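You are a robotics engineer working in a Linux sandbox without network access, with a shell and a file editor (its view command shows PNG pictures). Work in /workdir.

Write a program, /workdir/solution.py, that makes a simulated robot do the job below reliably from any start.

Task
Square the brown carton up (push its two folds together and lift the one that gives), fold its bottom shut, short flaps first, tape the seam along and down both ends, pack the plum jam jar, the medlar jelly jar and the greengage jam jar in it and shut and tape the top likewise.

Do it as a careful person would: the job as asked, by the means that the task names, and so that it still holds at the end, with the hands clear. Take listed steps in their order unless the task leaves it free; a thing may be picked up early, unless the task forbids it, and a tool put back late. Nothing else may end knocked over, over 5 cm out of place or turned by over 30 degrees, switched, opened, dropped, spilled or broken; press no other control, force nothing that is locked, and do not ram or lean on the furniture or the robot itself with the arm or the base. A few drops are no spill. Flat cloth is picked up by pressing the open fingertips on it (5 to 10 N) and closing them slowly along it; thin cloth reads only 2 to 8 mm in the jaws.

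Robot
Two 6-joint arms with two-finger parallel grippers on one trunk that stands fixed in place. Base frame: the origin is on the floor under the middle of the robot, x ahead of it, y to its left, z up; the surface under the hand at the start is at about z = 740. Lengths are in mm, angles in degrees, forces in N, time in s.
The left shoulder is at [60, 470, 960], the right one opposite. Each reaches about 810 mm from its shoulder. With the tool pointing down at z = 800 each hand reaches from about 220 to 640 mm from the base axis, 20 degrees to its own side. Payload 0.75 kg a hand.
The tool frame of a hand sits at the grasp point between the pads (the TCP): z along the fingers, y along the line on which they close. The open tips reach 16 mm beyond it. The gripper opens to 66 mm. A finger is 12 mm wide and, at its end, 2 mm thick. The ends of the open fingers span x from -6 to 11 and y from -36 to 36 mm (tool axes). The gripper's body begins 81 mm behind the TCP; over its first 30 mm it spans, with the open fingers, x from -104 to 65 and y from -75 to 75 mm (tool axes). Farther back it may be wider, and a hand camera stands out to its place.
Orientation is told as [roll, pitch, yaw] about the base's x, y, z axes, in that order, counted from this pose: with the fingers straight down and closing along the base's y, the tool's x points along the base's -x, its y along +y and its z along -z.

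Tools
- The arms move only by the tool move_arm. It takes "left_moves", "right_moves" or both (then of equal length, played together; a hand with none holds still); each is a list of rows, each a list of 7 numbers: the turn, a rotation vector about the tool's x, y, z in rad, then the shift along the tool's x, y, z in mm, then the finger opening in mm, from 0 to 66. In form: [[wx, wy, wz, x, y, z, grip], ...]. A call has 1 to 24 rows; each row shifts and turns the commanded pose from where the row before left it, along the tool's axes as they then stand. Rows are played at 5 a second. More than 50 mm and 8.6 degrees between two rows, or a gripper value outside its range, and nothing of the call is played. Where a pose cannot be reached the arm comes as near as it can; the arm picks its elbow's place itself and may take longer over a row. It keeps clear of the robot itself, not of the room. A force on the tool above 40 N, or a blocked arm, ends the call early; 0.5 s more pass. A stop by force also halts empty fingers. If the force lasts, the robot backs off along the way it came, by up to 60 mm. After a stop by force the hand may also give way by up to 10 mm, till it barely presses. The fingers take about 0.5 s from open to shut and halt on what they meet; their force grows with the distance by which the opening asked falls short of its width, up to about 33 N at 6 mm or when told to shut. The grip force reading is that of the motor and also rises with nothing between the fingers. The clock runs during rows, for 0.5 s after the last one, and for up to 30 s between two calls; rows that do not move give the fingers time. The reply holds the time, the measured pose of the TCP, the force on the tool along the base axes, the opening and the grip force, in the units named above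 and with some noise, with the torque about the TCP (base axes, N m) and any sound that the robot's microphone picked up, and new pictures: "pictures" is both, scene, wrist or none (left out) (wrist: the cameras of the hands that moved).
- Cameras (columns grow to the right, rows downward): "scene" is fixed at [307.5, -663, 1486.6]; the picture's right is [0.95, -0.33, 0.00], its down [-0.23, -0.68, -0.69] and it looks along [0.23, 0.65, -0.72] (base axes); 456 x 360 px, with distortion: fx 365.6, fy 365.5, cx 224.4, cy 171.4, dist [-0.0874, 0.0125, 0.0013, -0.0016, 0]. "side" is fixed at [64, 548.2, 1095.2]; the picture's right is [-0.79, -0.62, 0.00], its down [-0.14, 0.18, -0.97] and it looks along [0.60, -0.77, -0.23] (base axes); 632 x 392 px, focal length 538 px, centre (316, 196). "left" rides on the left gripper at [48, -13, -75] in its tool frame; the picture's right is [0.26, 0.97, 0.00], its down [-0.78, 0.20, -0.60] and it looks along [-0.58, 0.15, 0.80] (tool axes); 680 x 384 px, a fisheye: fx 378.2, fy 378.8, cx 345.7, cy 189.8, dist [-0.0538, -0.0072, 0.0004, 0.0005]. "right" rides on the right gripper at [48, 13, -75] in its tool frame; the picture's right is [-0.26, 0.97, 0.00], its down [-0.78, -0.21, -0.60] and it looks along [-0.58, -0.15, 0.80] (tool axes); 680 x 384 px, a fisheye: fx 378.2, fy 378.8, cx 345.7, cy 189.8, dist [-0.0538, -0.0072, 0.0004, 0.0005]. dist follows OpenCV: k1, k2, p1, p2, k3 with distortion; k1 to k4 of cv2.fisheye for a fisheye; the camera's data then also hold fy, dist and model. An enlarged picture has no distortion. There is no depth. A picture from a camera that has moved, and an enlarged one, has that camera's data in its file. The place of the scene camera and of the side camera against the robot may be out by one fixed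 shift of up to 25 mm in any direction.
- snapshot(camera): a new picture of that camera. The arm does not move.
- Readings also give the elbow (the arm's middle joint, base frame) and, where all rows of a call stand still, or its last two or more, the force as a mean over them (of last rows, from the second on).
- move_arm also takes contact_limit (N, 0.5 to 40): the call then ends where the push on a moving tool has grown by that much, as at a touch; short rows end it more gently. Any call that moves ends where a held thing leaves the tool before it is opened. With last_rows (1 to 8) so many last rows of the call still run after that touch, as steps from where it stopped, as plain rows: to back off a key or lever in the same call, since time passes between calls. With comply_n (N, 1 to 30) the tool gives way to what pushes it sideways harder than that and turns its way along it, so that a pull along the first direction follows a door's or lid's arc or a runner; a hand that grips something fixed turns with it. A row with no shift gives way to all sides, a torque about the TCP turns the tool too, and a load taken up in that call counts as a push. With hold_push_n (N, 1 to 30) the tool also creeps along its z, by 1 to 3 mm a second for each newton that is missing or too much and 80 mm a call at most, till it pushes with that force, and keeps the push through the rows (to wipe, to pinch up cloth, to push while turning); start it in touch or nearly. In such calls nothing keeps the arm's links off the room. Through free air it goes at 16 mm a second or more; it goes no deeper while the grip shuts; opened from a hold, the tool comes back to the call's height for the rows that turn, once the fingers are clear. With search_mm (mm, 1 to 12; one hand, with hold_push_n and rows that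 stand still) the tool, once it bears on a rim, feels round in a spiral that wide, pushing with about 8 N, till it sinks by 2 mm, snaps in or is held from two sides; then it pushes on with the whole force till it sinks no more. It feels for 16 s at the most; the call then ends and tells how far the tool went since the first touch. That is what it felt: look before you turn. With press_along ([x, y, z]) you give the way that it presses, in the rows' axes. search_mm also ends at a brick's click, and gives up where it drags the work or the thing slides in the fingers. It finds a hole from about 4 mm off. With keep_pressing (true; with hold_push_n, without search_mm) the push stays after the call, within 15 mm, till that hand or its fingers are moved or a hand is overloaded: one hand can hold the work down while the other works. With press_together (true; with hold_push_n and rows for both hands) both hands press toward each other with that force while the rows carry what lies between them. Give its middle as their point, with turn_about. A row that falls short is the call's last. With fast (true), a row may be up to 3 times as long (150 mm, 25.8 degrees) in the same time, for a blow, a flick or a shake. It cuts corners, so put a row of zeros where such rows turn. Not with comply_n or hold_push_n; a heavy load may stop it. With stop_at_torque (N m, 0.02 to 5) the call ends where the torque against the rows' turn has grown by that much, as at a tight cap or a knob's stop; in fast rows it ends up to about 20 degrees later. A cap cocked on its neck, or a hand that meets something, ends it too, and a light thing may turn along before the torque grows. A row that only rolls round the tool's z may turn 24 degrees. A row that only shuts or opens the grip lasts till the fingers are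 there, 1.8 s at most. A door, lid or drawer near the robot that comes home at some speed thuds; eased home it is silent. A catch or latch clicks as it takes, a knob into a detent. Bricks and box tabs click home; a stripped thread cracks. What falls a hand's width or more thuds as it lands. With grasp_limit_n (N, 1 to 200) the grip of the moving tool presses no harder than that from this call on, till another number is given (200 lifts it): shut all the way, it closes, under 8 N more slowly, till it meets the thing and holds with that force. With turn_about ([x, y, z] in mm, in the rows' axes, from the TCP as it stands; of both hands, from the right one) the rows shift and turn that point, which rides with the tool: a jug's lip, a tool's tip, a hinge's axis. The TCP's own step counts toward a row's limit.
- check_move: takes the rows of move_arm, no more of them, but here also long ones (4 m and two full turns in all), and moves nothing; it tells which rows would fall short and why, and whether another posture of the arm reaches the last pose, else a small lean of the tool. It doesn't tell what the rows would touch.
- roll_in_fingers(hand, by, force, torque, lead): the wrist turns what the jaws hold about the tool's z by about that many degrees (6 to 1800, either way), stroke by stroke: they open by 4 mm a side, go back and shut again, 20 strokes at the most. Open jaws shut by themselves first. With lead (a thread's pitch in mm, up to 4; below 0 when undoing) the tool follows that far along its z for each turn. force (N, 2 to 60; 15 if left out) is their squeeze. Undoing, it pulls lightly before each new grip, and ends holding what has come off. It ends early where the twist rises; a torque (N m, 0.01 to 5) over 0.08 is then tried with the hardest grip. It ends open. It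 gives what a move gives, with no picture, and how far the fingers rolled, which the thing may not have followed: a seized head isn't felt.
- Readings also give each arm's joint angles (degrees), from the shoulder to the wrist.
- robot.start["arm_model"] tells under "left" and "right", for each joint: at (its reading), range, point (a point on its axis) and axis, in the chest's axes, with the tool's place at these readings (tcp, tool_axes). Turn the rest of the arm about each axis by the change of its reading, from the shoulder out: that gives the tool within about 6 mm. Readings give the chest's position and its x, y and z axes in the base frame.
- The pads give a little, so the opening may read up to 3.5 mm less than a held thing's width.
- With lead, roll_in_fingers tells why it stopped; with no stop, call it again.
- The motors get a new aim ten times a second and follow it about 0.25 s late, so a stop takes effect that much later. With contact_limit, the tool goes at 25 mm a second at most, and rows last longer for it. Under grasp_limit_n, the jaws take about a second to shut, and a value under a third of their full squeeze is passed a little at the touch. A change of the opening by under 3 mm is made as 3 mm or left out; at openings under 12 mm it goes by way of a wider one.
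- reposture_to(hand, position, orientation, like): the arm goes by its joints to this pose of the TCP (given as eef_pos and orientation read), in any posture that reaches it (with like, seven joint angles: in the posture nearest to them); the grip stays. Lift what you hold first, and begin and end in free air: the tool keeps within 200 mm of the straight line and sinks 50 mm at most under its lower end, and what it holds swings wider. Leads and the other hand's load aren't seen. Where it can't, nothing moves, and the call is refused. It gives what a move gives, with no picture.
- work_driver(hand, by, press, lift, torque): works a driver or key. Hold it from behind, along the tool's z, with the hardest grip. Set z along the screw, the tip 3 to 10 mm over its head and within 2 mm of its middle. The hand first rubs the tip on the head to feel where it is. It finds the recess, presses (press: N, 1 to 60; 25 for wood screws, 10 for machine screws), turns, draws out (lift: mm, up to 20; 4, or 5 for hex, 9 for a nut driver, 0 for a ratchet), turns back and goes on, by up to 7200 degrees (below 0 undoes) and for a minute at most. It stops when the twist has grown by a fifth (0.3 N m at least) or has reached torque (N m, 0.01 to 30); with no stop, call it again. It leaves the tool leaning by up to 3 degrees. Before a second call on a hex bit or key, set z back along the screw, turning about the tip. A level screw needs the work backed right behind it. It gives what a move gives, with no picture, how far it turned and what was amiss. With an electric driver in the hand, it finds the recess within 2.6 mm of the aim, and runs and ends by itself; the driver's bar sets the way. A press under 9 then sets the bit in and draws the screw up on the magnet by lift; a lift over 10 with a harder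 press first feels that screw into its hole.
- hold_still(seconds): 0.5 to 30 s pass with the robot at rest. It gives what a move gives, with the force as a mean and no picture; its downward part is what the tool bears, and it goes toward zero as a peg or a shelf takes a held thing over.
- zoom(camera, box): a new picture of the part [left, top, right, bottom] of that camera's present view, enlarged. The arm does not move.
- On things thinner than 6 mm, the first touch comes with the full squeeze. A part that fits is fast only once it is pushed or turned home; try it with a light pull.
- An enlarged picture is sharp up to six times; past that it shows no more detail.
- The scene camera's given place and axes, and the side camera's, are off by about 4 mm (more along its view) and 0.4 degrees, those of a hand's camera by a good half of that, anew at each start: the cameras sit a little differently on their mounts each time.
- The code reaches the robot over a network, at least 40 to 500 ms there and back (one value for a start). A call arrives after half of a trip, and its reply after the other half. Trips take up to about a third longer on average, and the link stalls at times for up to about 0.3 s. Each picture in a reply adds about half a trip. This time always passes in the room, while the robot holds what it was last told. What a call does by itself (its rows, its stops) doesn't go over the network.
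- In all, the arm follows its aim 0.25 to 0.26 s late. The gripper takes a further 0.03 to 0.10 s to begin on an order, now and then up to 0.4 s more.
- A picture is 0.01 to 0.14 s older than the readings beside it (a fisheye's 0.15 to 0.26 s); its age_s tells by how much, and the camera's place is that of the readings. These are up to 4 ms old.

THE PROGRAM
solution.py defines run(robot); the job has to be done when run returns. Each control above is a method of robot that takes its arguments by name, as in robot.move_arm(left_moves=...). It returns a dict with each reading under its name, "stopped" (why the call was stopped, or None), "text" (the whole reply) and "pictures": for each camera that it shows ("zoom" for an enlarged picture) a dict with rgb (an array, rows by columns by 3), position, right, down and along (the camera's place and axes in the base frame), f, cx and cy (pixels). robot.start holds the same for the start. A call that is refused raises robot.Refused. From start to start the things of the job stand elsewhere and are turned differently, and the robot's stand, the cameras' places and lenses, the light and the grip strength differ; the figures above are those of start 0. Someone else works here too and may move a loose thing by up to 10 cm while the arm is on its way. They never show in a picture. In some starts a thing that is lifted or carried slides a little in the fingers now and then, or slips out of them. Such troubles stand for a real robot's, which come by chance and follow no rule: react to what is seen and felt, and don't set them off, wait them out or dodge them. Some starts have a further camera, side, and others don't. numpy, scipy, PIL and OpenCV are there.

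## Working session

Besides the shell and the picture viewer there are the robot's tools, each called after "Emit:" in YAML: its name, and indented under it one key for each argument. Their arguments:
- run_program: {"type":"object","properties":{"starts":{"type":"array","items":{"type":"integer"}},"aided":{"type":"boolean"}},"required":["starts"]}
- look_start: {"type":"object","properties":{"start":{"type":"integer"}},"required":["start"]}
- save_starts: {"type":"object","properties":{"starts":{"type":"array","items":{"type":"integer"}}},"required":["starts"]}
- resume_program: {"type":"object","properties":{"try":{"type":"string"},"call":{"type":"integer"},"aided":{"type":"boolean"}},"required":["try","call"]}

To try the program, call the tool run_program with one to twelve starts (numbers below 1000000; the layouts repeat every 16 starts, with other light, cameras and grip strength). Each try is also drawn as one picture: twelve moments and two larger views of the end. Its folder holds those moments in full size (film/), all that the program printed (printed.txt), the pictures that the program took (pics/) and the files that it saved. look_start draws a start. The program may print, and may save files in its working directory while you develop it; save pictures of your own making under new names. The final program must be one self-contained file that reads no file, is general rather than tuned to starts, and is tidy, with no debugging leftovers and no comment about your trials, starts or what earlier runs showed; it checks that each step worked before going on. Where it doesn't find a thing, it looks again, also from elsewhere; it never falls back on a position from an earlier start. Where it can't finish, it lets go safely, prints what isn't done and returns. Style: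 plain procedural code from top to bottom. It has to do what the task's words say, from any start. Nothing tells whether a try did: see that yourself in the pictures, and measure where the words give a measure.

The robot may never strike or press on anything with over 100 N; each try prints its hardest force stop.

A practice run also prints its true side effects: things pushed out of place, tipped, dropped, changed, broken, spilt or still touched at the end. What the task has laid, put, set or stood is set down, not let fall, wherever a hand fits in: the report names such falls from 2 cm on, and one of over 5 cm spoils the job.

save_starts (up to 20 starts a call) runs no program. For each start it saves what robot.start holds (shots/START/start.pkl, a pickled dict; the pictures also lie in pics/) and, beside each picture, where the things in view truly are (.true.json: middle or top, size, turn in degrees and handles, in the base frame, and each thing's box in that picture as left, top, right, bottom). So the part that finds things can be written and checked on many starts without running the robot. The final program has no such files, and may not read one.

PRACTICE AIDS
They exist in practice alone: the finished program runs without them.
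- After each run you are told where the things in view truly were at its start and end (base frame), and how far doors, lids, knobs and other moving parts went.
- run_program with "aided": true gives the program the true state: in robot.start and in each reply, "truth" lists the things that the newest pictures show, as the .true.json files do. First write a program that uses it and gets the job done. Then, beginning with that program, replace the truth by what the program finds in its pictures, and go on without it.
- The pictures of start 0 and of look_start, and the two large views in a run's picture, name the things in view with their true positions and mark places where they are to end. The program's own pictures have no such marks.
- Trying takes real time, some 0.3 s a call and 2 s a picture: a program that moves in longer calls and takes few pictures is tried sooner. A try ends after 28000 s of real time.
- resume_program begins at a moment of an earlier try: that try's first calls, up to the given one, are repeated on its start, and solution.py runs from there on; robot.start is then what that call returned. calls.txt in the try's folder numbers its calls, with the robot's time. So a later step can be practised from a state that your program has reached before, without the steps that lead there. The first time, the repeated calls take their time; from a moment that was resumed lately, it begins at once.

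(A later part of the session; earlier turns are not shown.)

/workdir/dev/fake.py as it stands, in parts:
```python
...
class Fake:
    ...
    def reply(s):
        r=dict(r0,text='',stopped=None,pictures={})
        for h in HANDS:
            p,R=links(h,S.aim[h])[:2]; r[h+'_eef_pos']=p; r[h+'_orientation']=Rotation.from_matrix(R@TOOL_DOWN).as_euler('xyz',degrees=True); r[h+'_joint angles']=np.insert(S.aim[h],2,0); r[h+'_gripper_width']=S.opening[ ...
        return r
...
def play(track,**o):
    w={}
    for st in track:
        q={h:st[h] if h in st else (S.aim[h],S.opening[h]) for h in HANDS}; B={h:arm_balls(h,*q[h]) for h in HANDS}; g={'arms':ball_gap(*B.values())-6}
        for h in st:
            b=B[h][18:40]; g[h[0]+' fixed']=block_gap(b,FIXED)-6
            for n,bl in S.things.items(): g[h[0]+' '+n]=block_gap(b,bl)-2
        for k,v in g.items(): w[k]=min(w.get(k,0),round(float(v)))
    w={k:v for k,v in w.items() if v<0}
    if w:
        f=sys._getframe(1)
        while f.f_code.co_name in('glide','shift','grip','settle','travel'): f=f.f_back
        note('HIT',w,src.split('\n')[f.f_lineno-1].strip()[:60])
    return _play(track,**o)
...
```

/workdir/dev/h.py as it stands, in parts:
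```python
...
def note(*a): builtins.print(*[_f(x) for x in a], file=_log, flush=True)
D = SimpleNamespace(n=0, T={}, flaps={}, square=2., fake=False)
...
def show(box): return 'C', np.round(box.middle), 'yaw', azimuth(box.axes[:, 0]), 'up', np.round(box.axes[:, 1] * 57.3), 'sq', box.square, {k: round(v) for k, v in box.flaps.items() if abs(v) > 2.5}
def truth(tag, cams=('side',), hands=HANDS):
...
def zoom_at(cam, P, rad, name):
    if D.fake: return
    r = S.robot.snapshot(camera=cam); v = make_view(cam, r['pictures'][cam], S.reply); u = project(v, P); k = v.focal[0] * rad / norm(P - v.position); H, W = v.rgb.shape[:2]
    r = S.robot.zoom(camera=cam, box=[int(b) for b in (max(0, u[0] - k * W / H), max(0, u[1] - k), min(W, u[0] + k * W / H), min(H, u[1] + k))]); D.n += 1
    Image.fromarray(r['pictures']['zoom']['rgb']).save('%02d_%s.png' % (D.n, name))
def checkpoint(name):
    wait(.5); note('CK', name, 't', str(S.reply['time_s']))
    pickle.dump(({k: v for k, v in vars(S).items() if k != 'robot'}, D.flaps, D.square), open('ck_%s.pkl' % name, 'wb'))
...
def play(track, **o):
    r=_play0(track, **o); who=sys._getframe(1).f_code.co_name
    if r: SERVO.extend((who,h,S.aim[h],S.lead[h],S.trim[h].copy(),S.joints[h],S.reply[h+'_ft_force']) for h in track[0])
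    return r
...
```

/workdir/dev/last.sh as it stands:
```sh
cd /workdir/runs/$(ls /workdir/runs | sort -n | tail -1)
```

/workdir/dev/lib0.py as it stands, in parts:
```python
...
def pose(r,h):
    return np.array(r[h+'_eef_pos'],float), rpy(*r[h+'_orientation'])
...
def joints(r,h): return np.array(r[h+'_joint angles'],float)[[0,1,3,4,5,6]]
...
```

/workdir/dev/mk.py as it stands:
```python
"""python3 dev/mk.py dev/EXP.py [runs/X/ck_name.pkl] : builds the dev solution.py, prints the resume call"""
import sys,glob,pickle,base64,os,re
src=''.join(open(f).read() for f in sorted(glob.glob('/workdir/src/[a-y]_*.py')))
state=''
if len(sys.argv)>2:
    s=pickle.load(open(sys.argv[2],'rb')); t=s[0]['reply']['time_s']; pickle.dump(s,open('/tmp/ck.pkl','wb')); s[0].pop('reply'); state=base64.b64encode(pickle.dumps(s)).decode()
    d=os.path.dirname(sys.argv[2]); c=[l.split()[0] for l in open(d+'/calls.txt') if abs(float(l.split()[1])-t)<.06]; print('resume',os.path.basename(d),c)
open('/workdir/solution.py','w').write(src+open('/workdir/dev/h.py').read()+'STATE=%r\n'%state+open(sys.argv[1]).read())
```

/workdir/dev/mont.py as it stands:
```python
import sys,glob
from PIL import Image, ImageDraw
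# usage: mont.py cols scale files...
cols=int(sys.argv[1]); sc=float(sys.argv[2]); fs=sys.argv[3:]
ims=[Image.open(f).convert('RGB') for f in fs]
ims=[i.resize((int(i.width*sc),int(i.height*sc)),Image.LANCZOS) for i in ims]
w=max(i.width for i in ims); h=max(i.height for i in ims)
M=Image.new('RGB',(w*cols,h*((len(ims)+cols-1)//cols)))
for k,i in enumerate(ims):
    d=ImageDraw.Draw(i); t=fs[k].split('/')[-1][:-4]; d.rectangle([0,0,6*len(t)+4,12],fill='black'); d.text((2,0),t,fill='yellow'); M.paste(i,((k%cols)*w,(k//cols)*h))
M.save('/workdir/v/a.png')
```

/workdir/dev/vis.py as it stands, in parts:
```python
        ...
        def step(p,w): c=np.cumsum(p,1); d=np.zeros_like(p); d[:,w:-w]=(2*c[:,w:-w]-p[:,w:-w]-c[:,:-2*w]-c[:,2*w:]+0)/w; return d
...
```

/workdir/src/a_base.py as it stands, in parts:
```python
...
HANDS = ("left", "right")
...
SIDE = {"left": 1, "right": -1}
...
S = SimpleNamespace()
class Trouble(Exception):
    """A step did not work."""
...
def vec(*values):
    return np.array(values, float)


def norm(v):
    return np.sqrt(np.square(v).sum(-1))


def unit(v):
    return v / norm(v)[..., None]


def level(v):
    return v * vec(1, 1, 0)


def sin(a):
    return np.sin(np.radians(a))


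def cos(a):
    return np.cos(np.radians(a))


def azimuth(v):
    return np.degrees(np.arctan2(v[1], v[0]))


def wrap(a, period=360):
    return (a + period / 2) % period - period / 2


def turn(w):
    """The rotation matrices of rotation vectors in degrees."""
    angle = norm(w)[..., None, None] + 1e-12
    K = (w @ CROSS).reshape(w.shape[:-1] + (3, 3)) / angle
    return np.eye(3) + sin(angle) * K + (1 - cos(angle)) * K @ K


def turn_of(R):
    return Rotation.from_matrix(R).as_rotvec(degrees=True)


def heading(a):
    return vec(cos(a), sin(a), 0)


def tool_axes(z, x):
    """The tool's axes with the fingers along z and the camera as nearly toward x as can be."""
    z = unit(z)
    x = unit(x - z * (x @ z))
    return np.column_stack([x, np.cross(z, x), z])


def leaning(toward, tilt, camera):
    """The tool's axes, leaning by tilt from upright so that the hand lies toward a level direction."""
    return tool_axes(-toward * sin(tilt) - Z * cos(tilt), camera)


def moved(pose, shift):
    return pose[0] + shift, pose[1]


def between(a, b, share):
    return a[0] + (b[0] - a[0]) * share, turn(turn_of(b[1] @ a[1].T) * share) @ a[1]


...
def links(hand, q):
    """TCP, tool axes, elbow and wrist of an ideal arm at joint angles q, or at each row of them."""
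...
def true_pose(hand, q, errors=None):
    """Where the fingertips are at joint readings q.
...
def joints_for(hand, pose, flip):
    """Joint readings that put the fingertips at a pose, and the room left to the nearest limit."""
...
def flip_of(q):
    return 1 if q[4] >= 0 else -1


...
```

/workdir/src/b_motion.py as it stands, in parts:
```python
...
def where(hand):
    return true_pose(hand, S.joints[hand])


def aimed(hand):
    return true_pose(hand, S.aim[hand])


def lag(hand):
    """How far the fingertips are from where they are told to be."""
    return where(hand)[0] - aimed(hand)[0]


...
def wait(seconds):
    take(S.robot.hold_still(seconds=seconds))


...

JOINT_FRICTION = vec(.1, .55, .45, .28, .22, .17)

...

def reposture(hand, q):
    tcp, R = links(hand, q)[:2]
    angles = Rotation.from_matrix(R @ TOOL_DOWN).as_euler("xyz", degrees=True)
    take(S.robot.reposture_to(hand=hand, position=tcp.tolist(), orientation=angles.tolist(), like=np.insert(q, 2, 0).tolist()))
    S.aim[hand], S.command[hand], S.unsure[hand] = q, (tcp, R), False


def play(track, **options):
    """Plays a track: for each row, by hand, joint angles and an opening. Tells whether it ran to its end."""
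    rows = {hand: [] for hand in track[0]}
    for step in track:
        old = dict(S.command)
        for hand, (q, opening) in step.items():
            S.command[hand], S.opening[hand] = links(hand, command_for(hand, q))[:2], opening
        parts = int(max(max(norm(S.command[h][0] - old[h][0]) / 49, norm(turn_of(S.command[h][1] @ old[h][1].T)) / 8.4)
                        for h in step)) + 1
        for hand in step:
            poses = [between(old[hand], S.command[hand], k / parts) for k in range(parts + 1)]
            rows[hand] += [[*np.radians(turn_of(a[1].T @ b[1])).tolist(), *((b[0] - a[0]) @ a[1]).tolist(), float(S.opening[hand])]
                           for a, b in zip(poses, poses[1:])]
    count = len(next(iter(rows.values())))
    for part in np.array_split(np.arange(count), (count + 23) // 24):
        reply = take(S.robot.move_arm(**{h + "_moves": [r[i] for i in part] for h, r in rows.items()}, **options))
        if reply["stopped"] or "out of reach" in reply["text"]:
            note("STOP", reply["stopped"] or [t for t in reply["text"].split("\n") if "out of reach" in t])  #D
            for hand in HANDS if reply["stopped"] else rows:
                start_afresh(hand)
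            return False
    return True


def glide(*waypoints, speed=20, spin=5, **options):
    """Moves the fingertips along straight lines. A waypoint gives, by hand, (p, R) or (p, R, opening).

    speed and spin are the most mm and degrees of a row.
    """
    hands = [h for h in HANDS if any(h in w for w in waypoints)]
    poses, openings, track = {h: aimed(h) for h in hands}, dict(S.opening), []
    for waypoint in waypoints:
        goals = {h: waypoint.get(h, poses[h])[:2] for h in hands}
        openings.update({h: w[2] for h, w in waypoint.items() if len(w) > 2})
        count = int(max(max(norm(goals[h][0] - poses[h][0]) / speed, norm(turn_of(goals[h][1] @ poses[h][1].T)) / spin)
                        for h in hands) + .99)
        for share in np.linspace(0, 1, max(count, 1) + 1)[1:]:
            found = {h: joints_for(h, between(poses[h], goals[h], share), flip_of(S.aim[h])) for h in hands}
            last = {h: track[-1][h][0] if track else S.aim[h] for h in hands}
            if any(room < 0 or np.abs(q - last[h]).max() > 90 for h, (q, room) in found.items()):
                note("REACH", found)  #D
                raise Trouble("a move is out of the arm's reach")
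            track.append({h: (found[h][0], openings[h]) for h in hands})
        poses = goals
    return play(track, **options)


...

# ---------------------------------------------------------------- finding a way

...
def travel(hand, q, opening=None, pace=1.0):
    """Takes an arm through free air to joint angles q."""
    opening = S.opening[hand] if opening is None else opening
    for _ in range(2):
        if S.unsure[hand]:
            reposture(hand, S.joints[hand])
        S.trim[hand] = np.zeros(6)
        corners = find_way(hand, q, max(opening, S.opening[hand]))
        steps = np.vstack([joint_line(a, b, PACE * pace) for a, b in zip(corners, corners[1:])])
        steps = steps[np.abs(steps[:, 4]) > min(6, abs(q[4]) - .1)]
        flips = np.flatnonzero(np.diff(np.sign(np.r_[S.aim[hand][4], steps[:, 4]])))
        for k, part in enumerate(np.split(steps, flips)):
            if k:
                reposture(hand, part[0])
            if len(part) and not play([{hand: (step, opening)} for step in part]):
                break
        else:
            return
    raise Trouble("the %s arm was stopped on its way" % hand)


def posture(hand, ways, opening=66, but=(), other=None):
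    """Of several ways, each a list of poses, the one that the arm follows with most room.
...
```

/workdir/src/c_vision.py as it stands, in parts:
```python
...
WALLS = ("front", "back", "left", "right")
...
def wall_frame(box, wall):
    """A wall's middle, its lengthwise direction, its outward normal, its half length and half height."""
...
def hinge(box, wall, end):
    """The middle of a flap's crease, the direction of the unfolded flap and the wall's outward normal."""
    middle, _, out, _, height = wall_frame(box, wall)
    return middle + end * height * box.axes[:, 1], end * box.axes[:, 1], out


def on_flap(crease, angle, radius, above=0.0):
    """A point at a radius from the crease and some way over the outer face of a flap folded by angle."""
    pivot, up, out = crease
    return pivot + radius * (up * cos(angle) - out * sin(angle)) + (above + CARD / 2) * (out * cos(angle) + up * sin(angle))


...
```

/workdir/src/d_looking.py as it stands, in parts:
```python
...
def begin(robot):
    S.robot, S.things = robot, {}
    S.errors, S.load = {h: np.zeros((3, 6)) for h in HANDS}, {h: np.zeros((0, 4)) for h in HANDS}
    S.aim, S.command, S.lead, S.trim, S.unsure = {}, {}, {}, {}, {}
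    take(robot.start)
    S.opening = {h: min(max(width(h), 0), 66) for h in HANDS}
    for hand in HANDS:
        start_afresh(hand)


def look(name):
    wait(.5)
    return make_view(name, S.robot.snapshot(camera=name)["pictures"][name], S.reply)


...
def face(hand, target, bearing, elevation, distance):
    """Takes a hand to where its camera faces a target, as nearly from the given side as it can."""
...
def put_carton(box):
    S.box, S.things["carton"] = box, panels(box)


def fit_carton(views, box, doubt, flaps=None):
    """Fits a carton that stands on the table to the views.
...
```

```bash
cd /workdir; python3 - <<'EOF'
import re
s=open('src/b_motion.py').read()
old=s[s.index("JOINT_FRICTION = "):s.index("def reposture(")]
new='''JOINT_FRICTION, JOINT_STIFFNESS = vec(.1, .55, .45, .28, .22, .17), vec(1.25, 4.6, 4, 1.2, .65, .2)
STILL = np.zeros(3)


def strain(hand, q, force, point):
    """How far the joints must be ordered on to exert a force at a point given in tool axes."""
    p, R = true_pose(hand, q + np.eye(7, 6) * .1)
    places = p + R @ point
    return (places[:6] - places[6]) @ force / np.radians(.1) / 1000 / JOINT_STIFFNESS


def command_for(hand, q):
    """The order that brings the joints to q in spite of their friction, their sag and what they bear."""
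    S.lead[hand] = np.clip(S.lead[hand] + (q - S.aim[hand]) / .2, -1, 1)
    S.aim[hand] = q
    sag = vec(0, .7 * sin(q[1] + 11) + .9 * sin(q[1] + q[2]) - .35, .45 * sin(q[1] + q[2]), 0, 0, 0)
    if S.weight[hand]:
        sag -= strain(hand, q, Z * S.weight[hand], S.load[hand][:, :3].mean(0))
    return q + S.lead[hand] * JOINT_FRICTION + S.trim[hand] - sag + strain(hand, q, S.push[hand], S.point[hand])


def start_afresh(hand):
    """Takes the place where the arm stands as its aim."""
    S.aim[hand], S.command[hand] = S.joints[hand], links(hand, S.joints[hand])[:2]
    S.lead[hand], S.trim[hand], S.push[hand], S.unsure[hand] = np.zeros(6), np.zeros(6), STILL, True


'''
s=s.replace(old,new)
s=s.replace('''for each row, by hand, joint angles and an opening. Tells whether it ran to its end."""''','''for each row, by hand, joint angles, an opening and a push. Tells whether it ran to its end."""''')
s=s.replace('''        for hand, (q, opening) in step.items():
            S.command[hand], S.opening[hand] = links(hand, command_for(hand, q))[:2], opening
''','''        for hand, (q, S.opening[hand], S.push[hand]) in step.items():
            S.command[hand] = links(hand, command_for(hand, q))[:2]
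''')
old=s[s.index("def glide("):s.index("# ---------------------------------------------------------------- finding a way")]
new='''def goal(hand, pose=None, opening=None, push=None):
    """A waypoint: a hand's pose, opening and the force that it exerts. What is left out stays."""
    return {hand: (pose, opening, push)}


def glide(*waypoints, speed=20, spin=5, **options):
    """Moves the fingertips along straight lines. speed and spin are the most mm and degrees of a row."""
    hands = [h for h in HANDS if any(h in w for w in waypoints)]
    now, track = {h: (aimed(h), S.opening[h], S.push[h]) for h in hands}, []
    for waypoint in waypoints:
        then = {h: [old if new is None else new for old, new in zip(now[h], waypoint.get(h, now[h]))] for h in hands}
        count = int(max(max(norm(then[h][0][0] - now[h][0][0]) / speed, norm(then[h][2] - now[h][2]) / 2.5,
                            norm(turn_of(then[h][0][1] @ now[h][0][1].T)) / spin) for h in hands) + .99)
        for share in np.linspace(0, 1, max(count, 1) + 1)[1:]:
            found = {h: joints_for(h, between(now[h][0], then[h][0], share), flip_of(S.aim[h])) for h in hands}
            last = {h: track[-1][h][0] if track else S.aim[h] for h in hands}
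            if any(room < 0 or np.abs(q - last[h]).max() > 90 for h, (q, room) in found.items()):
                note("REACH", found)  #D
                raise Trouble("a move is out of the arm's reach")
            track.append({h: (found[h][0], then[h][1], now[h][2] + (then[h][2] - now[h][2]) * share) for h in hands})
        now = then
    return play(track, **options)


def go(hand, *poses, **options):
    return glide(*[goal(hand, pose) for pose in poses], **options)


def shift(hand, by, **options):
    return go(hand, moved(aimed(hand), by), **options)


def grip(hand, opening, **options):
    return glide(*[goal(hand, opening=opening)] * 2, **options)


def correct(hand, most, gain=.9):
    """Trims a hand's orders by what it falls short of its aim, but not along its push. Returns that, in mm."""
    p, R = where(hand)
    way = S.push[hand] / (norm(S.push[hand]) + 1e-9)
    off = lag(hand) + (R - aimed(hand)[1]) @ S.point[hand]
    short = S.aim[hand] - joints_for(hand, (p - way * (off @ way), R), flip_of(S.aim[hand]))[0]
    off = norm(off - way * (off @ way))
    if off > 1.5:
        S.trim[hand] = np.clip(S.trim[hand] + short * gain, -most, most)
        S.lead[hand] = np.clip(S.lead[hand] + short / .1, -1, 1)
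    return off


def settle(*hands, most=2):
    """Trims the orders, by at most so many degrees, till the hands stand where they are aimed."""
    for _ in range(3):
        off = [goal(h) for h in hands if correct(h, most) > 1.5]
        if not off:
            return
        glide(*[dict(item for waypoint in off for item in waypoint.items())] * 2)


def force_through(*waypoints, **options):
    """Moves along waypoints against a load, trimming the orders at each."""
    for waypoint in waypoints:
        if not glide(waypoint, **options):
            return False
        for hand in waypoint:
            correct(hand, vec(7, 3, 3, 4, 6, 4), .7)
    return True


'''
s=s.replace(old,new)
s=s.replace("play([{hand: (step, opening)} for step in part])","play([{hand: (step, opening, STILL)} for step in part])")
open('src/b_motion.py','w').write(s)
s=open('src/d_looking.py').read()
s=s.replace('''    S.aim, S.command, S.lead, S.trim, S.unsure = {}, {}, {}, {}, {}
''','''    S.weight, S.point = {h: 0 for h in HANDS}, {h: STILL for h in HANDS}
    S.aim, S.command, S.lead, S.trim, S.push, S.unsure = {}, {}, {}, {}, {}, {}
''')
open('src/d_looking.py','w').write(s)
s=open('dev/fake.py').read()
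s=s.replace("q={h:st[h] if h in st","q={h:st[h][:2] if h in st").replace("in('glide','shift','grip','settle','travel')","in('glide','shift','grip','settle','travel','go','force_through')")
open('dev/fake.py','w').write(s)
s=open('dev/h.py').read()
s=s.replace("S.reply[h+'_ft_force']) for h in track[0])","S.reply[h+'_ft_force'],S.push[h]) for h in track[0])")
open('dev/h.py','w').write(s)
EOF
cat > dev/xb.py <<'EOF'
def up_end(): return 1 if S.box.axes[2,1]>0 else -1
def seam():
    a=unit(level(S.box.axes[:,0])); return a*np.sign(a@heading(-20))
def wall_toward(d): return max(WALLS,key=lambda w:wall_frame(S.box,w)[2]@d)
def crease(d): return hinge(S.box,wall_toward(d),up_end())
def set_flap(d,a): S.box.flaps[wall_toward(d),up_end()]=a; put_carton(S.box)
def survey(doubt,fl):
    b=S.box
    for h in HANDS: face(h,b.middle+Z*40,SIDE[h]*100,55,330)
    V=[look(h) for h in HANDS]
    b,sh=fit_carton(V,b,doubt,{(w,up_end()):fl for w in WALLS}); note(sh,*show(b)); put_carton(b)
EOF
cat > dev/x6.py <<'EOF'
def experiment():
    b=S.box; a=seam(); o=np.cross(Z,a); P=b.middle+Z*44.5-o*22; RH=leaning(-o,15,o)
    i,q=posture('right',[[(P+Z*z,RH) for z in(95,0)]],40)
    travel('right',q,38); go('right',(P+Z*30,RH)); settle('right'); go('right',(P+Z*3,RH),speed=8)
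    grip('right',66); go('right',(P-Z*8,RH),speed=4); truth('down')
    def push(h,d,lean,deep):
        H=crease(d); R=leaning(lean,42,-lean); pose=lambda an,ab,r=52:(on_flap(H,an,r,ab),R)
        i,q=posture(h,[[moved(pose(0,35),Z*20),pose(0,0),pose(90,0)]],0,but=['carton'])
        travel(h,q,0); go(h,pose(0,15)); settle(h)
        for an in range(0,91,10):
            force_through(goal(h,pose(an,2)),speed=6)
            if an%30==0: truth('p%d'%an)
        force_through(*[goal(h,pose(90,1))]*2); truth('pushed'); set_flap(d,90)
    push('left',o,Y,6)
    grip('right',38); go('right',(P+Z*85,RH)); push('right',-o,-o,3); wait(15)
    S.trim={h:np.zeros(6) for h in HANDS}
    glide({h:(moved(aimed(h),Z*70+o*SIDE[h]*20),None,None) for h in HANDS}); set_flap(o,52); set_flap(-o,52); set_flap(a,89); set_flap(-a,89); truth('rel')
    survey(6,6); checkpoint('shut')
EOF
python3 - <<'EOF'
s=open('/workdir/dev/mk.py').read()
s=s.replace("+open(sys.argv[1]).read())","+''.join(open('/workdir/dev/%s.py'%f).read() for f in sys.argv[1].split(',')))").replace("dev/EXP.py","EXP1,EXP2")
open('/workdir/dev/mk.py','w').write(s)
EOF
python3 dev/mk.py xb,x6 runs/041_start4/ck_placed.pkl; python3 dev/fake.py | cut -c1-200 | grep -v HIT
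```

```text
resume 041_start4 ['159']
posture right 10.6 0 (48 9.6 88 8.3 67 162)
posture left 25 0 (42 22 83 41 48 111)
posture right 37 0 (36 -16.2 131 42 32 124)
1 C (354 -88 860) yaw -21 up (0 -0 -57) sq 87 fb:52 bb:52 lb:89 rb:89
CK shut t 288.9
```

Emit:
resume_program:
  try: "041_start4"
  call: 159
  aided: true

```text
start 4: the program ran to its end; ended at 385 s after 61 calls; force stops 0; side effects: none; picture: runs/042_start4/film.png
truly, at the start (base frame, mm): brown carton middle [395.0, 4.0, 742.0], turned -79.0 degrees; plum jam jar middle [576.0, 185.0, 772.0], turned -12.0 degrees; brown carton inside top [353.0, -4.0, 813.0], turned -79.0 degrees; medlar jelly jar middle [343.0, 278.0, 772.0], turned -140.0 degrees; greengage jam jar middle [433.0, 246.0, 772.0], turned 154.0 degrees; brown carton left bottom flap middle [310.0, 18.0, 748.0], turned to 0.0 degrees (shut 90.0, open 0.0); brown carton front bottom flap middle [312.0, -12.0, 742.0], turned to 0.0 degrees (shut 90.0, open 0.0); brown carton left wall middle [389.0, 33.0, 748.0], turned to 2.0 degrees (shut 90.0, open 0.0); brown carton back bottom flap middle [339.0, -149.0, 751.0], turned to 0.0 degrees (shut 90.0, open 0.0); brown carton back wall middle [421.0, -134.0, 751.0], turned to 178.0 degrees (shut 90.0, open 0.0); brown carton left top flap middle [467.0, 49.0, 748.0], turned to 0.0 degrees (shut 90.0, open 0.0); brown carton front top flap middle [477.0, 20.0, 742.0], turned to 0.0 degrees (shut 90.0, open 0.0); brown carton right bottom flap middle [348.0, -178.0, 744.0], turned to -0.0 degrees (shut 90.0, open 0.0); brown carton right wall middle [427.0, -163.0, 744.0], turned to 2.0 degrees (shut 90.0, open 0.0); brown carton back top flap middle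 [503.0, -118.0, 751.0], turned to 0.0 degrees (shut 90.0, open 0.0); brown carton right top flap middle [505.0, -148.0, 744.0], turned to -0.0 degrees (shut 90.0, open 0.0)
truly, at the end (base frame, mm): brown carton middle [354.0, -93.0, 859.0], turned -20.0 degrees; plum jam jar middle [588.0, 198.0, 772.0], turned -12.0 degrees; medlar jelly jar middle [343.0, 278.0, 772.0], turned -140.0 degrees; greengage jam jar middle [422.0, 259.0, 772.0], turned 161.0 degrees; brown carton back bottom flap middle [399.0, 13.0, 929.0], turned to 52.8 degrees (shut 90.0, open 0.0); brown carton left bottom flap middle [319.0, -4.0, 906.0], turned to 85.3 degrees (shut 90.0, open 0.0); brown carton front bottom flap middle [355.0, -90.0, 943.0], turned to 4.1 degrees (shut 90.0, open 0.0); brown carton right bottom flap middle [444.0, -48.0, 904.0], turned to 88.6 degrees (shut 90.0, open 0.0); brown carton left wall middle [286.0, 9.0, 859.0], turned to 87.6 degrees (shut 90.0, open 0.0); brown carton back wall middle [409.0, 40.0, 859.0], turned to 92.4 degrees (shut 90.0, open 0.0); brown carton right wall middle [477.0, -62.0, 859.0], turned to 87.6 degrees (shut 90.0, open 0.0); brown carton left top flap middle [286.0, 9.0, 779.0], turned to 0.0 degrees (shut 90.0, open 0.0); brown carton back top flap middle [409.0, 38.0, 775.0], turned to 3.6 degrees (shut 90.0, open 0.0); brown carton front top flap middle [354.0, -93.0, 775.0], turned to -0.9 degrees (shut 90.0, open 0.0); brown carton right top flap middle [477.0, -62.0, 779.0], turned to -0.0 degrees (shut 90.0, open 0.0); red tape gun middle [439.0, -441.0, 769.0], turned 10.0 degrees
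truly, parts that move: brown carton left bottom flap turns from 90 (shut) to 0 (open) degrees: 0 at the start, 0 to 90.2 on the way, 85.3 at the end; brown carton front bottom flap turns from 90 (shut) to 0 (open) degrees: 0 at the start, 0 to 16.5 on the way, 4.1 at the end; brown carton left wall turns from 90 (shut) to 0 (open) degrees: 2 at the start, 2 to 88 on the way, 87.6 at the end; brown carton back bottom flap turns from 90 (shut) to 0 (open) degrees: 0 at the start, -1.3 to 90.3 on the way, 52.8 at the end; brown carton back wall turns from 90 (shut) to 0 (open) degrees: 178 at the start, 92 to 178 on the way, 92.4 at the end; brown carton left top flap turns from 90 (shut) to 0 (open) degrees: 0 at the start, 0 to 0 on the way, 0 at the end; brown carton front top flap turns from 90 (shut) to 0 (open) degrees: 0 at the start, -1.6 to 2.2 on the way, -0.9 at the end; brown carton right bottom flap turns from 90 (shut) to 0 (open) degrees: -0 at the start, -0 to 90.1 on the way, 88.6 at the end
```

```bash
cd /workdir; . dev/last.sh; cut -c1-200 log.txt
```

```text
posture right 10.6 0 (48 9.6 88 8.3 67 162)
down C (363 -84 859) yaw -21 up (0 0 -57) sq 87 lb:82 rb:82 bt:3 L (3 -1 -1) (1 0 1) 66 R (2 3 8) (-0 0 11) 48
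posture left 25 0 (42 22 83 41 48 111)
p0 C (362 -86 859) yaw -21 up (-0 -0 -57) sq 87 lb:86 rb:85 L (4 4 0) (-4 4 -1) 0 R (1 2 4) (1 -0 8) 47
p30 C (361 -88 859) yaw -21 up (-0 0 -57) sq 88 bb:23 lb:88 rb:87 L (7 4 3) (-1 10 2) 0 R (-0 -1 1) (-2 -4 6) 47
p60 C (360 -88 859) yaw -21 up (0 0 -57) sq 88 bb:58 lb:89 rb:89 L (0 -1 2) (2 8 4) 0 R (-1 -1 -1) (-2 -4 4) 46
p90 C (359 -88 859) yaw -21 up (0 -0 -57) sq 88 bb:90 lb:90 rb:90 L (-9 -5 1) (1 2 9) 0 R (-1 -1 -2) (-2 -1 3) 46
pushed C (359 -89 859) yaw -20 up (0 -0 -57) sq 88 bb:90 lb:90 rb:90 L (-9 -5 2) (-5 6 8) 0 R (-1 -1 -2) (-1 -1 3) 46
posture right 37 0 (36 -16.2 131 42 32 124)
p0 C (360 -89 859) yaw -20 up (0 -0 -57) sq 88 fb:5 bb:90 lb:90 rb:90 L (-8 -6 2) (-4 4 7) 0 R (1 -3 -3) (-4 -5 -1) 0
p30 C (366 -74 859) yaw -20 up (-0 -1 -57) sq 88 fb:15 bb:90 lb:90 rb:90 bt:12 L (2 -0 2) (-2 6 8) 0 R (1 -2 0) (-5 -7 2) 0
p60 C (374 -51 869) yaw -21 up (-4 -12 -56) sq 87 fb:5 bb:89 lb:90 rb:90 bt:9 L (1 -0 -1) (0 1 4) 0 R (-2 3 1) (-2 -4 0) 0
p90 C (382 -28 859) yaw -20 up (-0 -0 -57) sq 88 fb:4 bb:76 lb:88 rb:89 bt:4 L (-1 -1 -3) (-0 0 3) 0 R (-0 -0 -2) (1 0 1) 0
pushed C (383 -28 859) yaw -20 up (-0 -0 -57) sq 88 fb:4 bb:77 lb:88 rb:89 bt:4 L (-1 -1 -4) (1 0 3) 0 R (1 1 1) (-0 1 -3) 0
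rel C (382 -26 859) yaw -20 up (0 -0 -57) sq 88 fb:4 bb:53 lb:85 rb:89 bt:4 L (-1 2 -6) (1 -2 -3) 0 R (-1 -0 -2) (0 1 -2) 0
0.16 C (357 -87 860) yaw -20 up (0 -1 -57) sq 88 fb:44 bb:50 lb:89 rb:89
CK shut t 385.1
```

```bash
cd /workdir; cat > dev/x6.py <<'EOF'
def experiment():
    b=S.box; a=seam(); o=np.cross(Z,a); P=b.middle+Z*44.5-o*22; RH=leaning(-o,15,o)
    i,q=posture('right',[[(P+Z*z,RH) for z in(95,0)]],40)
    travel('right',q,38); go('right',(P+Z*30,RH)); settle('right'); go('right',(P+Z*3,RH),speed=8)
    grip('right',66); go('right',(P-Z*12,RH),speed=4); truth('down')
    H=crease(o); Rs=[leaning(o,45,s*a) for s in(1,-1)]; down=unit(o-Z)
    pose=lambda an,ab,R:(on_flap(H,an,46,ab)+down*33,R)
    i,q=posture('left',[[moved(pose(0,30,R),Z*20),pose(0,0,R),pose(90,0,R)] for R in Rs],66,but=['carton']); R=Rs[i]
    travel('left',q,66); go('left',pose(0,15,R)); settle('left')
    for an in range(0,91,10):
        force_through(goal('left',pose(an,1,R)),speed=6)
        if an%30==0: truth('p%d'%an)
    force_through(*[goal('left',pose(90,1,R))]*2); truth('pushed'); set_flap(o,90)
    grip('right',38); go('right',(P+Z*85,RH))
    H=crease(-o); R=leaning(-o,42,o); pose=lambda an,ab,r=54:(on_flap(H,an,r,ab),R)
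    i,q=posture('right',[[moved(pose(0,35),Z*20),pose(0,0),pose(90,0)]],0,but=['carton'])
    travel('right',q,0); go('right',pose(0,15)); settle('right')
    for an in range(0,91,10):
        force_through(goal('right',pose(an,2))|goal('left'),speed=6)
        if an%30==0: truth('p%d'%an)
    force_through(*[goal('right',pose(90,1))|goal('left')]*2); truth('pushed'); wait(15)
    S.trim={h:np.zeros(6) for h in HANDS}
    glide({h:(moved(aimed(h),Z*60+o*SIDE[h]*45),None,None) for h in HANDS}); set_flap(o,52); set_flap(-o,52); set_flap(a,89); set_flap(-a,89); truth('rel')
    survey(6,6); checkpoint('shut')
EOF
python3 dev/mk.py xb,x6 runs/041_start4/ck_placed.pkl; python3 dev/fake.py | cut -c1-200 | grep -v "HIT . carton"
```

```text
resume 041_start4 ['159']
posture right 10.6 0 (48 9.6 88 8.3 67 162)
posture left 38 1 (36 32 73 49 66 -3)
posture right 37 0 (36 -16.3 131 41 33 124)
1 C (354 -88 860) yaw -21 up (0 -0 -57) sq 87 fb:52 bb:52 lb:89 rb:89
CK shut t 288.9
```

```bash
cd /workdir; sed -i 's/^def experiment():/def longs():/' dev/x6.py; cat > dev/xg.py <<'EOF'
GUN_BALLS=np.array([(-104+a,59+b,0,40) for a in(-20,20) for b in(-20,20)]+[(0,5,12,20),(0,5,-14,20),(-35,20,0,28),(-150,0,-20,14)]+[(u,32,-3,19) for u in(-180,-215,-250,-280)],float)
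def gun_truth():
    if D.fake: return
    t=D.T.get('red tape gun')
    if not t: return
    p,R=where('right'); c=R.T@(np.array(t['centre'])-vec(5,-1.5,0)-p); h=R.T@(np.array(t['handles'][0])-vec(5,-1.5,0)-p); A=S.gunR; c=A.T@c+S.gunP; h=A.T@h+S.gunP
    note('   gun c',c-vec(-138.5,50.5,-3),'rot',wrap(azimuth(c-h)-azimuth(vec(93.4,17,0))),'droop',np.degrees(np.arcsin((c-h)[2]/95)),'roller lag',np.round(lag('right')+(R-aimed('right')[1])@S.point['right']))
def gpose(p,G): return p+G@S.gunP,G@S.gunR.T
def at(s,h,e,side=0):
    b=S.box; a=seam(); u=a*cos(e)-Z*sin(e); w=np.cross(a,Z); G=np.column_stack([u,np.cross(w,u),w])
    return gpose(b.middle+a*s+Z*(49.75+h)+w*side,G)
def tr(tag,cams=('side',)): truth(tag,cams); gun_truth()
def fetch():
    G=turn(Z*10); O=vec(439-6,-441+2,772)+G@vec(138.5,-50.5,0); S.gun=(O,G); S.gunP=vec(-181,32,-27); S.gunR=tool_axes(-Z,X).T
    P=gpose(O,G); i,q=posture('right',[[moved(P,Z*90),P]],44,but=['gun'])
    travel('right',q,44); go('right',moved(P,Z*55)); settle('right'); go('right',P,speed=10); settle('right'); grip('right',0)
    del S.things['gun']; go('right',moved(P,Z*200),speed=8)
    S.gunP=vec(-181,32,-23); S.gunR=tool_axes(-Z*cos(45)+X*sin(45),X).T
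    S.load['right']=np.c_[(GUN_BALLS[:,:3]-S.gunP)@S.gunR.T,GUN_BALLS[:,3]]; S.weight['right']=4.7; S.point['right']=S.gunR@-S.gunP
    grip('right',0); tr('lift',('scene',))
EOF
cat > dev/x7.py <<'EOF'
PATH=[(135,-45,90),(115,12,90),(20,12,85),(-60,12,65),(-115,12,45),(-115,-45,40),(-115,-45,70)]
def experiment():
    longs(); fetch(); b=S.box; a=seam(); o=np.cross(Z,a)
    i,q=posture('right',[[at(*p) for p in PATH]],18,but=['carton'])
    travel('right',q,pace=.6); settle('right'); tr('up',('scene','side'))
    T=b.middle+Z*49.75-a*55; Rs=[leaning(-a,35,s*a) for s in(1,-1)]
    i,q=posture('left',[[(T+Z*z,R) for z in(80,0)] for R in Rs],but=['carton']); RL=Rs[i]
    travel('left',q,46); go('left',(T+Z*48,RL)); settle('left')
    glide(goal('left',(T+Z*22,RL),None,-Z*10),goal('left',(T+Z*10,RL),34,-Z*14),goal('left',(T+Z*1,RL),24,-Z*17),speed=4); settle('left',most=5); tr('held',('scene','side'))
    checkpoint('gunup')
    def step(s,h,e,push,**k): force_through(goal('right',at(s,h,e),None,push)|goal('left'),**{'speed':5,'spin':3,**k})
    step(120,-45,90,STILL); step(115.5,-45,90,-a*4); tr('touch'); zoom_at('side',b.middle+a*100,90,'z')
    for h in(-30,-15,0): step(115.5,h,90,-a*4)
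    tr('wall'); zoom_at('side',b.middle+a*100,90,'z')
    for t in(30,60,90): step(103.5+12*cos(t),12*sin(t),90,-(a*cos(t)+Z*sin(t))*4)
    step(80,12,90,-Z*5); tr('top'); zoom_at('side',b.middle+a*100,90,'z')
    for s in(60,40,20): step(s,12,88,-Z*5)
    tr('mid',('scene','side')); zoom_at('side',b.middle+a*70+Z*30,90,'z')
    checkpoint('mid')
EOF
python3 dev/mk.py xb,xg,x6,x7 runs/041_start4/ck_placed.pkl; python3 dev/fake.py | cut -c1-200 | grep -v "HIT . carton"
```

```text
resume 041_start4 ['159']
posture right 10.6 0 (48 9.6 88 8.3 67 162)
posture left 38 1 (36 32 73 49 66 -3)
posture right 37 0 (36 -16.3 131 41 33 124)
1 C (354 -88 860) yaw -21 up (0 -0 -57) sq 87 fb:52 bb:52 lb:89 rb:89
CK shut t 288.9
posture right 23 0 (-0.18 9 122 3 47 173)
posture right 35 0 (26 18.7 76 39 52 -53)
posture left 37 1 (75 32 61 -28 66 58)
CK gunup t 288.9
CK mid t 288.9
```

Emit:
resume_program:
  try: "041_start4"
  call: 159
  aided: true

```text
start 4: the program ran to its end; ended at 453 s after 114 calls; force stops 0; side effects: jam carton back bottom is still touched; jam carton front bottom is still touched; jam tape gun is still touched; picture: runs/043_start4/film.png
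truly, at the start (base frame, mm): brown carton middle [395.0, 4.0, 742.0], turned -79.0 degrees; plum jam jar middle [576.0, 185.0, 772.0], turned -12.0 degrees; brown carton inside top [353.0, -4.0, 813.0], turned -79.0 degrees; medlar jelly jar middle [343.0, 278.0, 772.0], turned -140.0 degrees; greengage jam jar middle [433.0, 246.0, 772.0], turned 154.0 degrees; brown carton left bottom flap middle [310.0, 18.0, 748.0], turned to 0.0 degrees (shut 90.0, open 0.0); brown carton front bottom flap middle [312.0, -12.0, 742.0], turned to 0.0 degrees (shut 90.0, open 0.0); brown carton left wall middle [389.0, 33.0, 748.0], turned to 2.0 degrees (shut 90.0, open 0.0); brown carton back bottom flap middle [339.0, -149.0, 751.0], turned to 0.0 degrees (shut 90.0, open 0.0); brown carton back wall middle [421.0, -134.0, 751.0], turned to 178.0 degrees (shut 90.0, open 0.0); brown carton left top flap middle [467.0, 49.0, 748.0], turned to 0.0 degrees (shut 90.0, open 0.0); brown carton front top flap middle [477.0, 20.0, 742.0], turned to 0.0 degrees (shut 90.0, open 0.0); brown carton right bottom flap middle [348.0, -178.0, 744.0], turned to -0.0 degrees (shut 90.0, open 0.0); brown carton right wall middle [427.0, -163.0, 744.0], turned to 2.0 degrees (shut 90.0, open 0.0); brown carton back top flap middle [503.0, -118.0, 751.0], turned to 0.0 degrees (shut 90.0, open 0.0); brown carton right top flap middle [505.0, -148.0, 744.0], turned to -0.0 degrees (shut 90.0, open 0.0)
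truly, at the end (base frame, mm): brown carton middle [333.0, -163.0, 859.0], turned -20.0 degrees; plum jam jar middle [588.0, 198.0, 772.0], turned -12.0 degrees; brown carton inside top [358.0, -96.0, 901.0], turned -20.0 degrees; medlar jelly jar middle [343.0, 278.0, 772.0], turned -140.0 degrees; greengage jam jar middle [422.0, 259.0, 772.0], turned 161.0 degrees; brown carton left bottom flap middle [298.0, -75.0, 903.0], turned to 90.0 degrees (shut 90.0, open 0.0); brown carton front bottom flap middle [345.0, -130.0, 907.0], turned to 90.4 degrees (shut 90.0, open 0.0); brown carton left wall middle [265.0, -61.0, 859.0], turned to 87.5 degrees (shut 90.0, open 0.0); brown carton back bottom flap middle [376.0, -64.0, 907.0], turned to 90.3 degrees (shut 90.0, open 0.0); red tape gun middle [412.0, -125.0, 1062.0], turned -112.0 degrees; brown carton back wall middle [388.0, -31.0, 859.0], turned to 92.5 degrees (shut 90.0, open 0.0); brown carton right bottom flap middle [423.0, -119.0, 903.0], turned to 90.1 degrees (shut 90.0, open 0.0); brown carton left top flap middle [265.0, -61.0, 779.0], turned to 0.0 degrees (shut 90.0, open 0.0); brown carton front top flap middle [333.0, -162.0, 775.0], turned to 2.4 degrees (shut 90.0, open 0.0); brown carton right wall middle [456.0, -132.0, 859.0], turned to 87.5 degrees (shut 90.0, open 0.0); brown carton back top flap middle [388.0, -31.0, 775.0], turned to 0.5 degrees (shut 90.0, open 0.0)
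truly, parts that move: brown carton left bottom flap turns from 90 (shut) to 0 (open) degrees: 0 at the start, 0 to 96.9 on the way, 90 at the end; brown carton front bottom flap turns from 90 (shut) to 0 (open) degrees: 0 at the start, 0 to 90.4 on the way, 90.4 at the end; brown carton left wall turns from 90 (shut) to 0 (open) degrees: 2 at the start, 2 to 89 on the way, 87.5 at the end; brown carton back bottom flap turns from 90 (shut) to 0 (open) degrees: 0 at the start, -1.3 to 90.6 on the way, 90.3 at the end; brown carton back wall turns from 90 (shut) to 0 (open) degrees: 178 at the start, 91 to 178 on the way, 92.5 at the end; brown carton left top flap turns from 90 (shut) to 0 (open) degrees: 0 at the start, 0 to 0 on the way, 0 at the end; brown carton front top flap turns from 90 (shut) to 0 (open) degrees: 0 at the start, -0.7 to 4.7 on the way, 2.4 at the end; brown carton right bottom flap turns from 90 (shut) to 0 (open) degrees: -0 at the start, -0 to 97 on the way, 90.1 at the end
```

```bash
cd /workdir; . dev/last.sh; cut -c1-200 log.txt; ls *.png
```

```text
posture right 10.6 0 (48 9.6 88 8.3 67 162)
down C (362 -86 859) yaw -21 up (-0 -0 -57) sq 87 lb:90 rb:90 L (3 -1 -1) (1 0 1) 66 R (1 3 4) (1 0 6) 46
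posture left 38 1 (36 32 73 49 66 -3)
p0 C (362 -87 859) yaw -21 up (-0 -0 -57) sq 87 lb:92 rb:91 L (1 2 -0) (-6 5 0) 66 R (0 1 -0) (-1 0 4) 46
p30 C (362 -91 859) yaw -22 up (0 0 -57) sq 87 bb:14 lb:94 rb:94 L (11 7 3) (-3 12 2) 65 R (1 -3 -3) (-2 -5 2) 46
p60 C (361 -93 860) yaw -21 up (0 1 -57) sq 88 bb:49 lb:97 rb:97 L (8 3 3) (6 8 5) 65 R (-1 -6 -6) (-3 -6 3) 47
p90 C (359 -94 859) yaw -19.8 up (0 0 -57) sq 88 bb:90 lb:97 rb:97 ft:3 L (-5 -3 -0) (2 7 10) 66 R (-1 -7 -6) (-4 -7 3) 47
pushed C (359 -94 859) yaw -19.7 up (0 0 -57) sq 88 bb:91 lb:97 rb:97 ft:3 L (-6 -3 -2) (1 6 5) 66 R (-1 -7 -7) (-4 -4 4) 47
posture right 37 0 (36 -16.3 131 41 33 124)
p0 C (353 -97 862) yaw -21 up (-1 -2 -57) sq 89 fb:12 bb:88 lb:90 rb:90 L (-11 -7 4) (-0 7 4) 66 R (2 -3 -1) (-4 -7 1) 0
p30 C (360 -92 862) yaw -21 up (-1 -3 -57) sq 89 fb:33 bb:90 lb:90 rb:90 bt:5 L (-3 -2 0) (-7 11 9) 66 R (1 -1 -0) (-3 -8 1) 0
p60 C (363 -87 861) yaw -21 up (-1 -3 -57) sq 87 fb:60 bb:90 lb:90 rb:90 bt:10 L (3 2 0) (1 4 10) 66 R (1 1 2) (-3 -10 5) 0
p90 C (362 -91 858) yaw -21 up (-0 -0 -57) sq 87 fb:90 bb:89 lb:90 rb:90 bt:11 L (-1 -0 -1) (1 1 4) 66 R (-2 2 1) (1 -2 6) 0
pushed C (361 -92 859) yaw -21 up (-0 -0 -57) sq 87 fb:90 bb:89 lb:90 rb:90 bt:10 L (-2 -1 -0) (1 2 4) 66 R (-2 2 2) (-0 0 9) 0
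rel C (360 -96 859) yaw -21 up (0 -0 -57) sq 88 fb:53 bb:53 lb:89 rb:89 L (-1 -0 -7) (5 -5 -1) 66 R (-1 -1 -3) (5 3 -1) 0
0.66 C (353 -98 860) yaw -21 up (1 0 -57) sq 88 fb:52 bb:53 lb:89 rb:90
CK shut t 381.7
posture right 23 0 (-0.18 9 122 3 47 173)
lift C (360 -96 859) yaw -21 up (0 0 -57) sq 88 fb:53 bb:53 lb:89 rb:89 L (0 1 2) (2 -1 0) 66 R (1 -5 -0) (1 0 -7) 22
   gun c (-1.5 2 5) rot 0.32 droop -0.95 roller lag (1 -8 -0)
posture right 35 0 (25 18.1 77 40 53 -55)
up C (360 -96 859) yaw -21 up (-0 -0 -57) sq 88 fb:53 bb:53 lb:89 rb:89 L (-0 1 4) (1 -1 -0) 66 R (0 -0 -1) (4 2 -3) 22
   gun c (-2.1 -1.4 -0.47) rot -0.46 droop -1.1 roller lag (0 -0 -1)
posture left 37 1 (75 35 56 -28 68 58)
held C (359 -98 859) yaw -20 up (0 0 -57) sq 88 fb:90 bb:90 lb:90 rb:90 ft:4 L (-4 -1 1) (-2 -3 19) 25 R (-2 -1 -2) (2 -0 -4) 22
   gun c (-2.1 -1.5 -0.88) rot -0.25 droop -1.2 roller lag (-2 -1 -2)
CK gunup t 429.0
touch C (359 -97 859) yaw -20 up (-0 -0 -57) sq 88 fb:90 bb:90 lb:90 rb:90 ft:3 L (-4 -0 1) (-2 -4 17) 25 R (-4 1 -4) (10 2 -2) 22
   gun c (-2.8 0.36 -0.43) rot 2.7 droop -1.2 roller lag (-7 -1 -3)
wall C (359 -98 859) yaw -20 up (-0 0 -57) sq 88 fb:90 bb:90 lb:90 rb:90 ft:4 L (-3 -1 2) (-7 7 20) 25 R (-9 4 2) (4 -0 -7) 22
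   gun c (-3.4 1 -0.57) rot 3.3 droop -0.64 roller lag (-9 6 2)
top C (360 -98 859) yaw -20 up (0 0 -57) sq 88 fb:90 bb:90 lb:90 rb:90 ft:4 L (-3 -2 2) (-7 0 25) 24 R (9 -12 -4) (10 2 0) 22
   gun c (-2.6 0.97 -0.21) rot 3.6 droop -0.84 roller lag (20 -15 -6)
mid C (360 -97 859) yaw -20 up (-0 0 -57) sq 88 fb:90 bb:90 lb:90 rb:90 ft:3 L (-1 -0 1) (-9 -2 20) 24 R (-3 2 -3) (7 3 3) 22
   gun c (-3.8 -2.3 8.6) rot -1 droop 8.9 roller lag (-6 3 -2)
CK mid t 452.6
01_down.png
02_p0.png
03_p30.png
04_p60.png
05_p90.png
06_pushed.png
07_p0.png
08_p30.png
09_p60.png
10_p90.png
11_pushed.png
12_rel.png
13_lift.png
14_up.png
15_up.png
16_held.png
17_held.png
18_touch.png
19_z.png
20_wall.png
21_z.png
22_top.png
23_z.png
24_mid.png
25_mid.png
26_z.png
film.png
```

```bash
cd /workdir; . dev/last.sh; python3 ../../dev/mont.py 3 0.7 19_z.png 21_z.png 23_z.png 26_z.png 25_mid.png 24_mid.png
```

```text
(no output)
```

View /workdir/v/a.png

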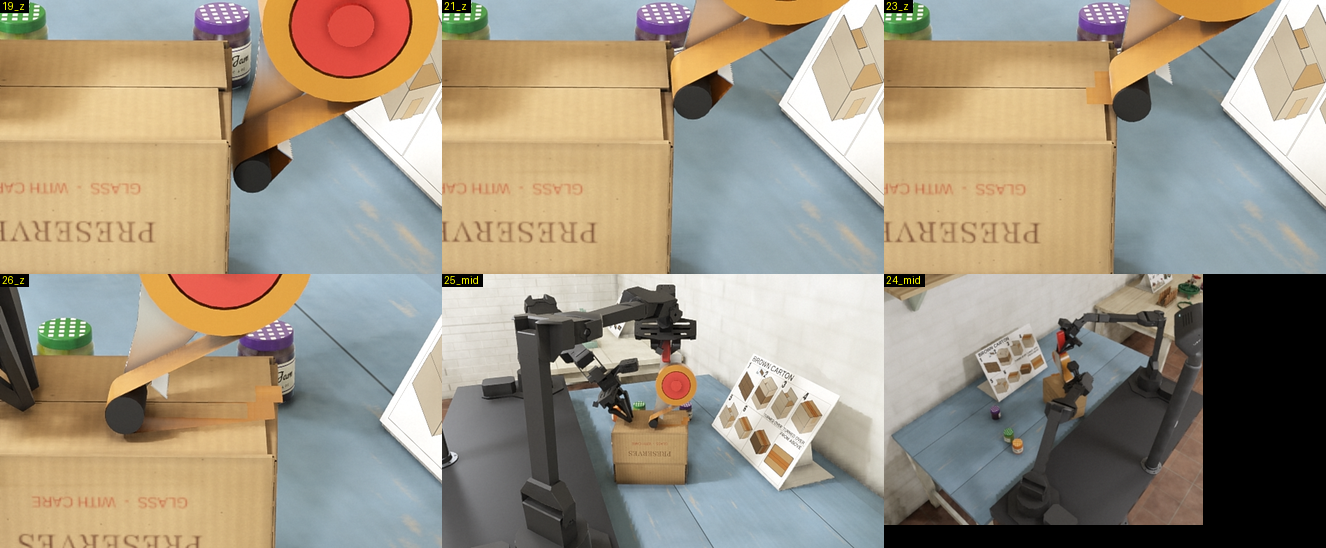

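```bash
cd /workdir; . dev/last.sh; python3 ../../dev/mont.py 2 1.1 23_z.png 26_z.png
```

```text
(no output)
```

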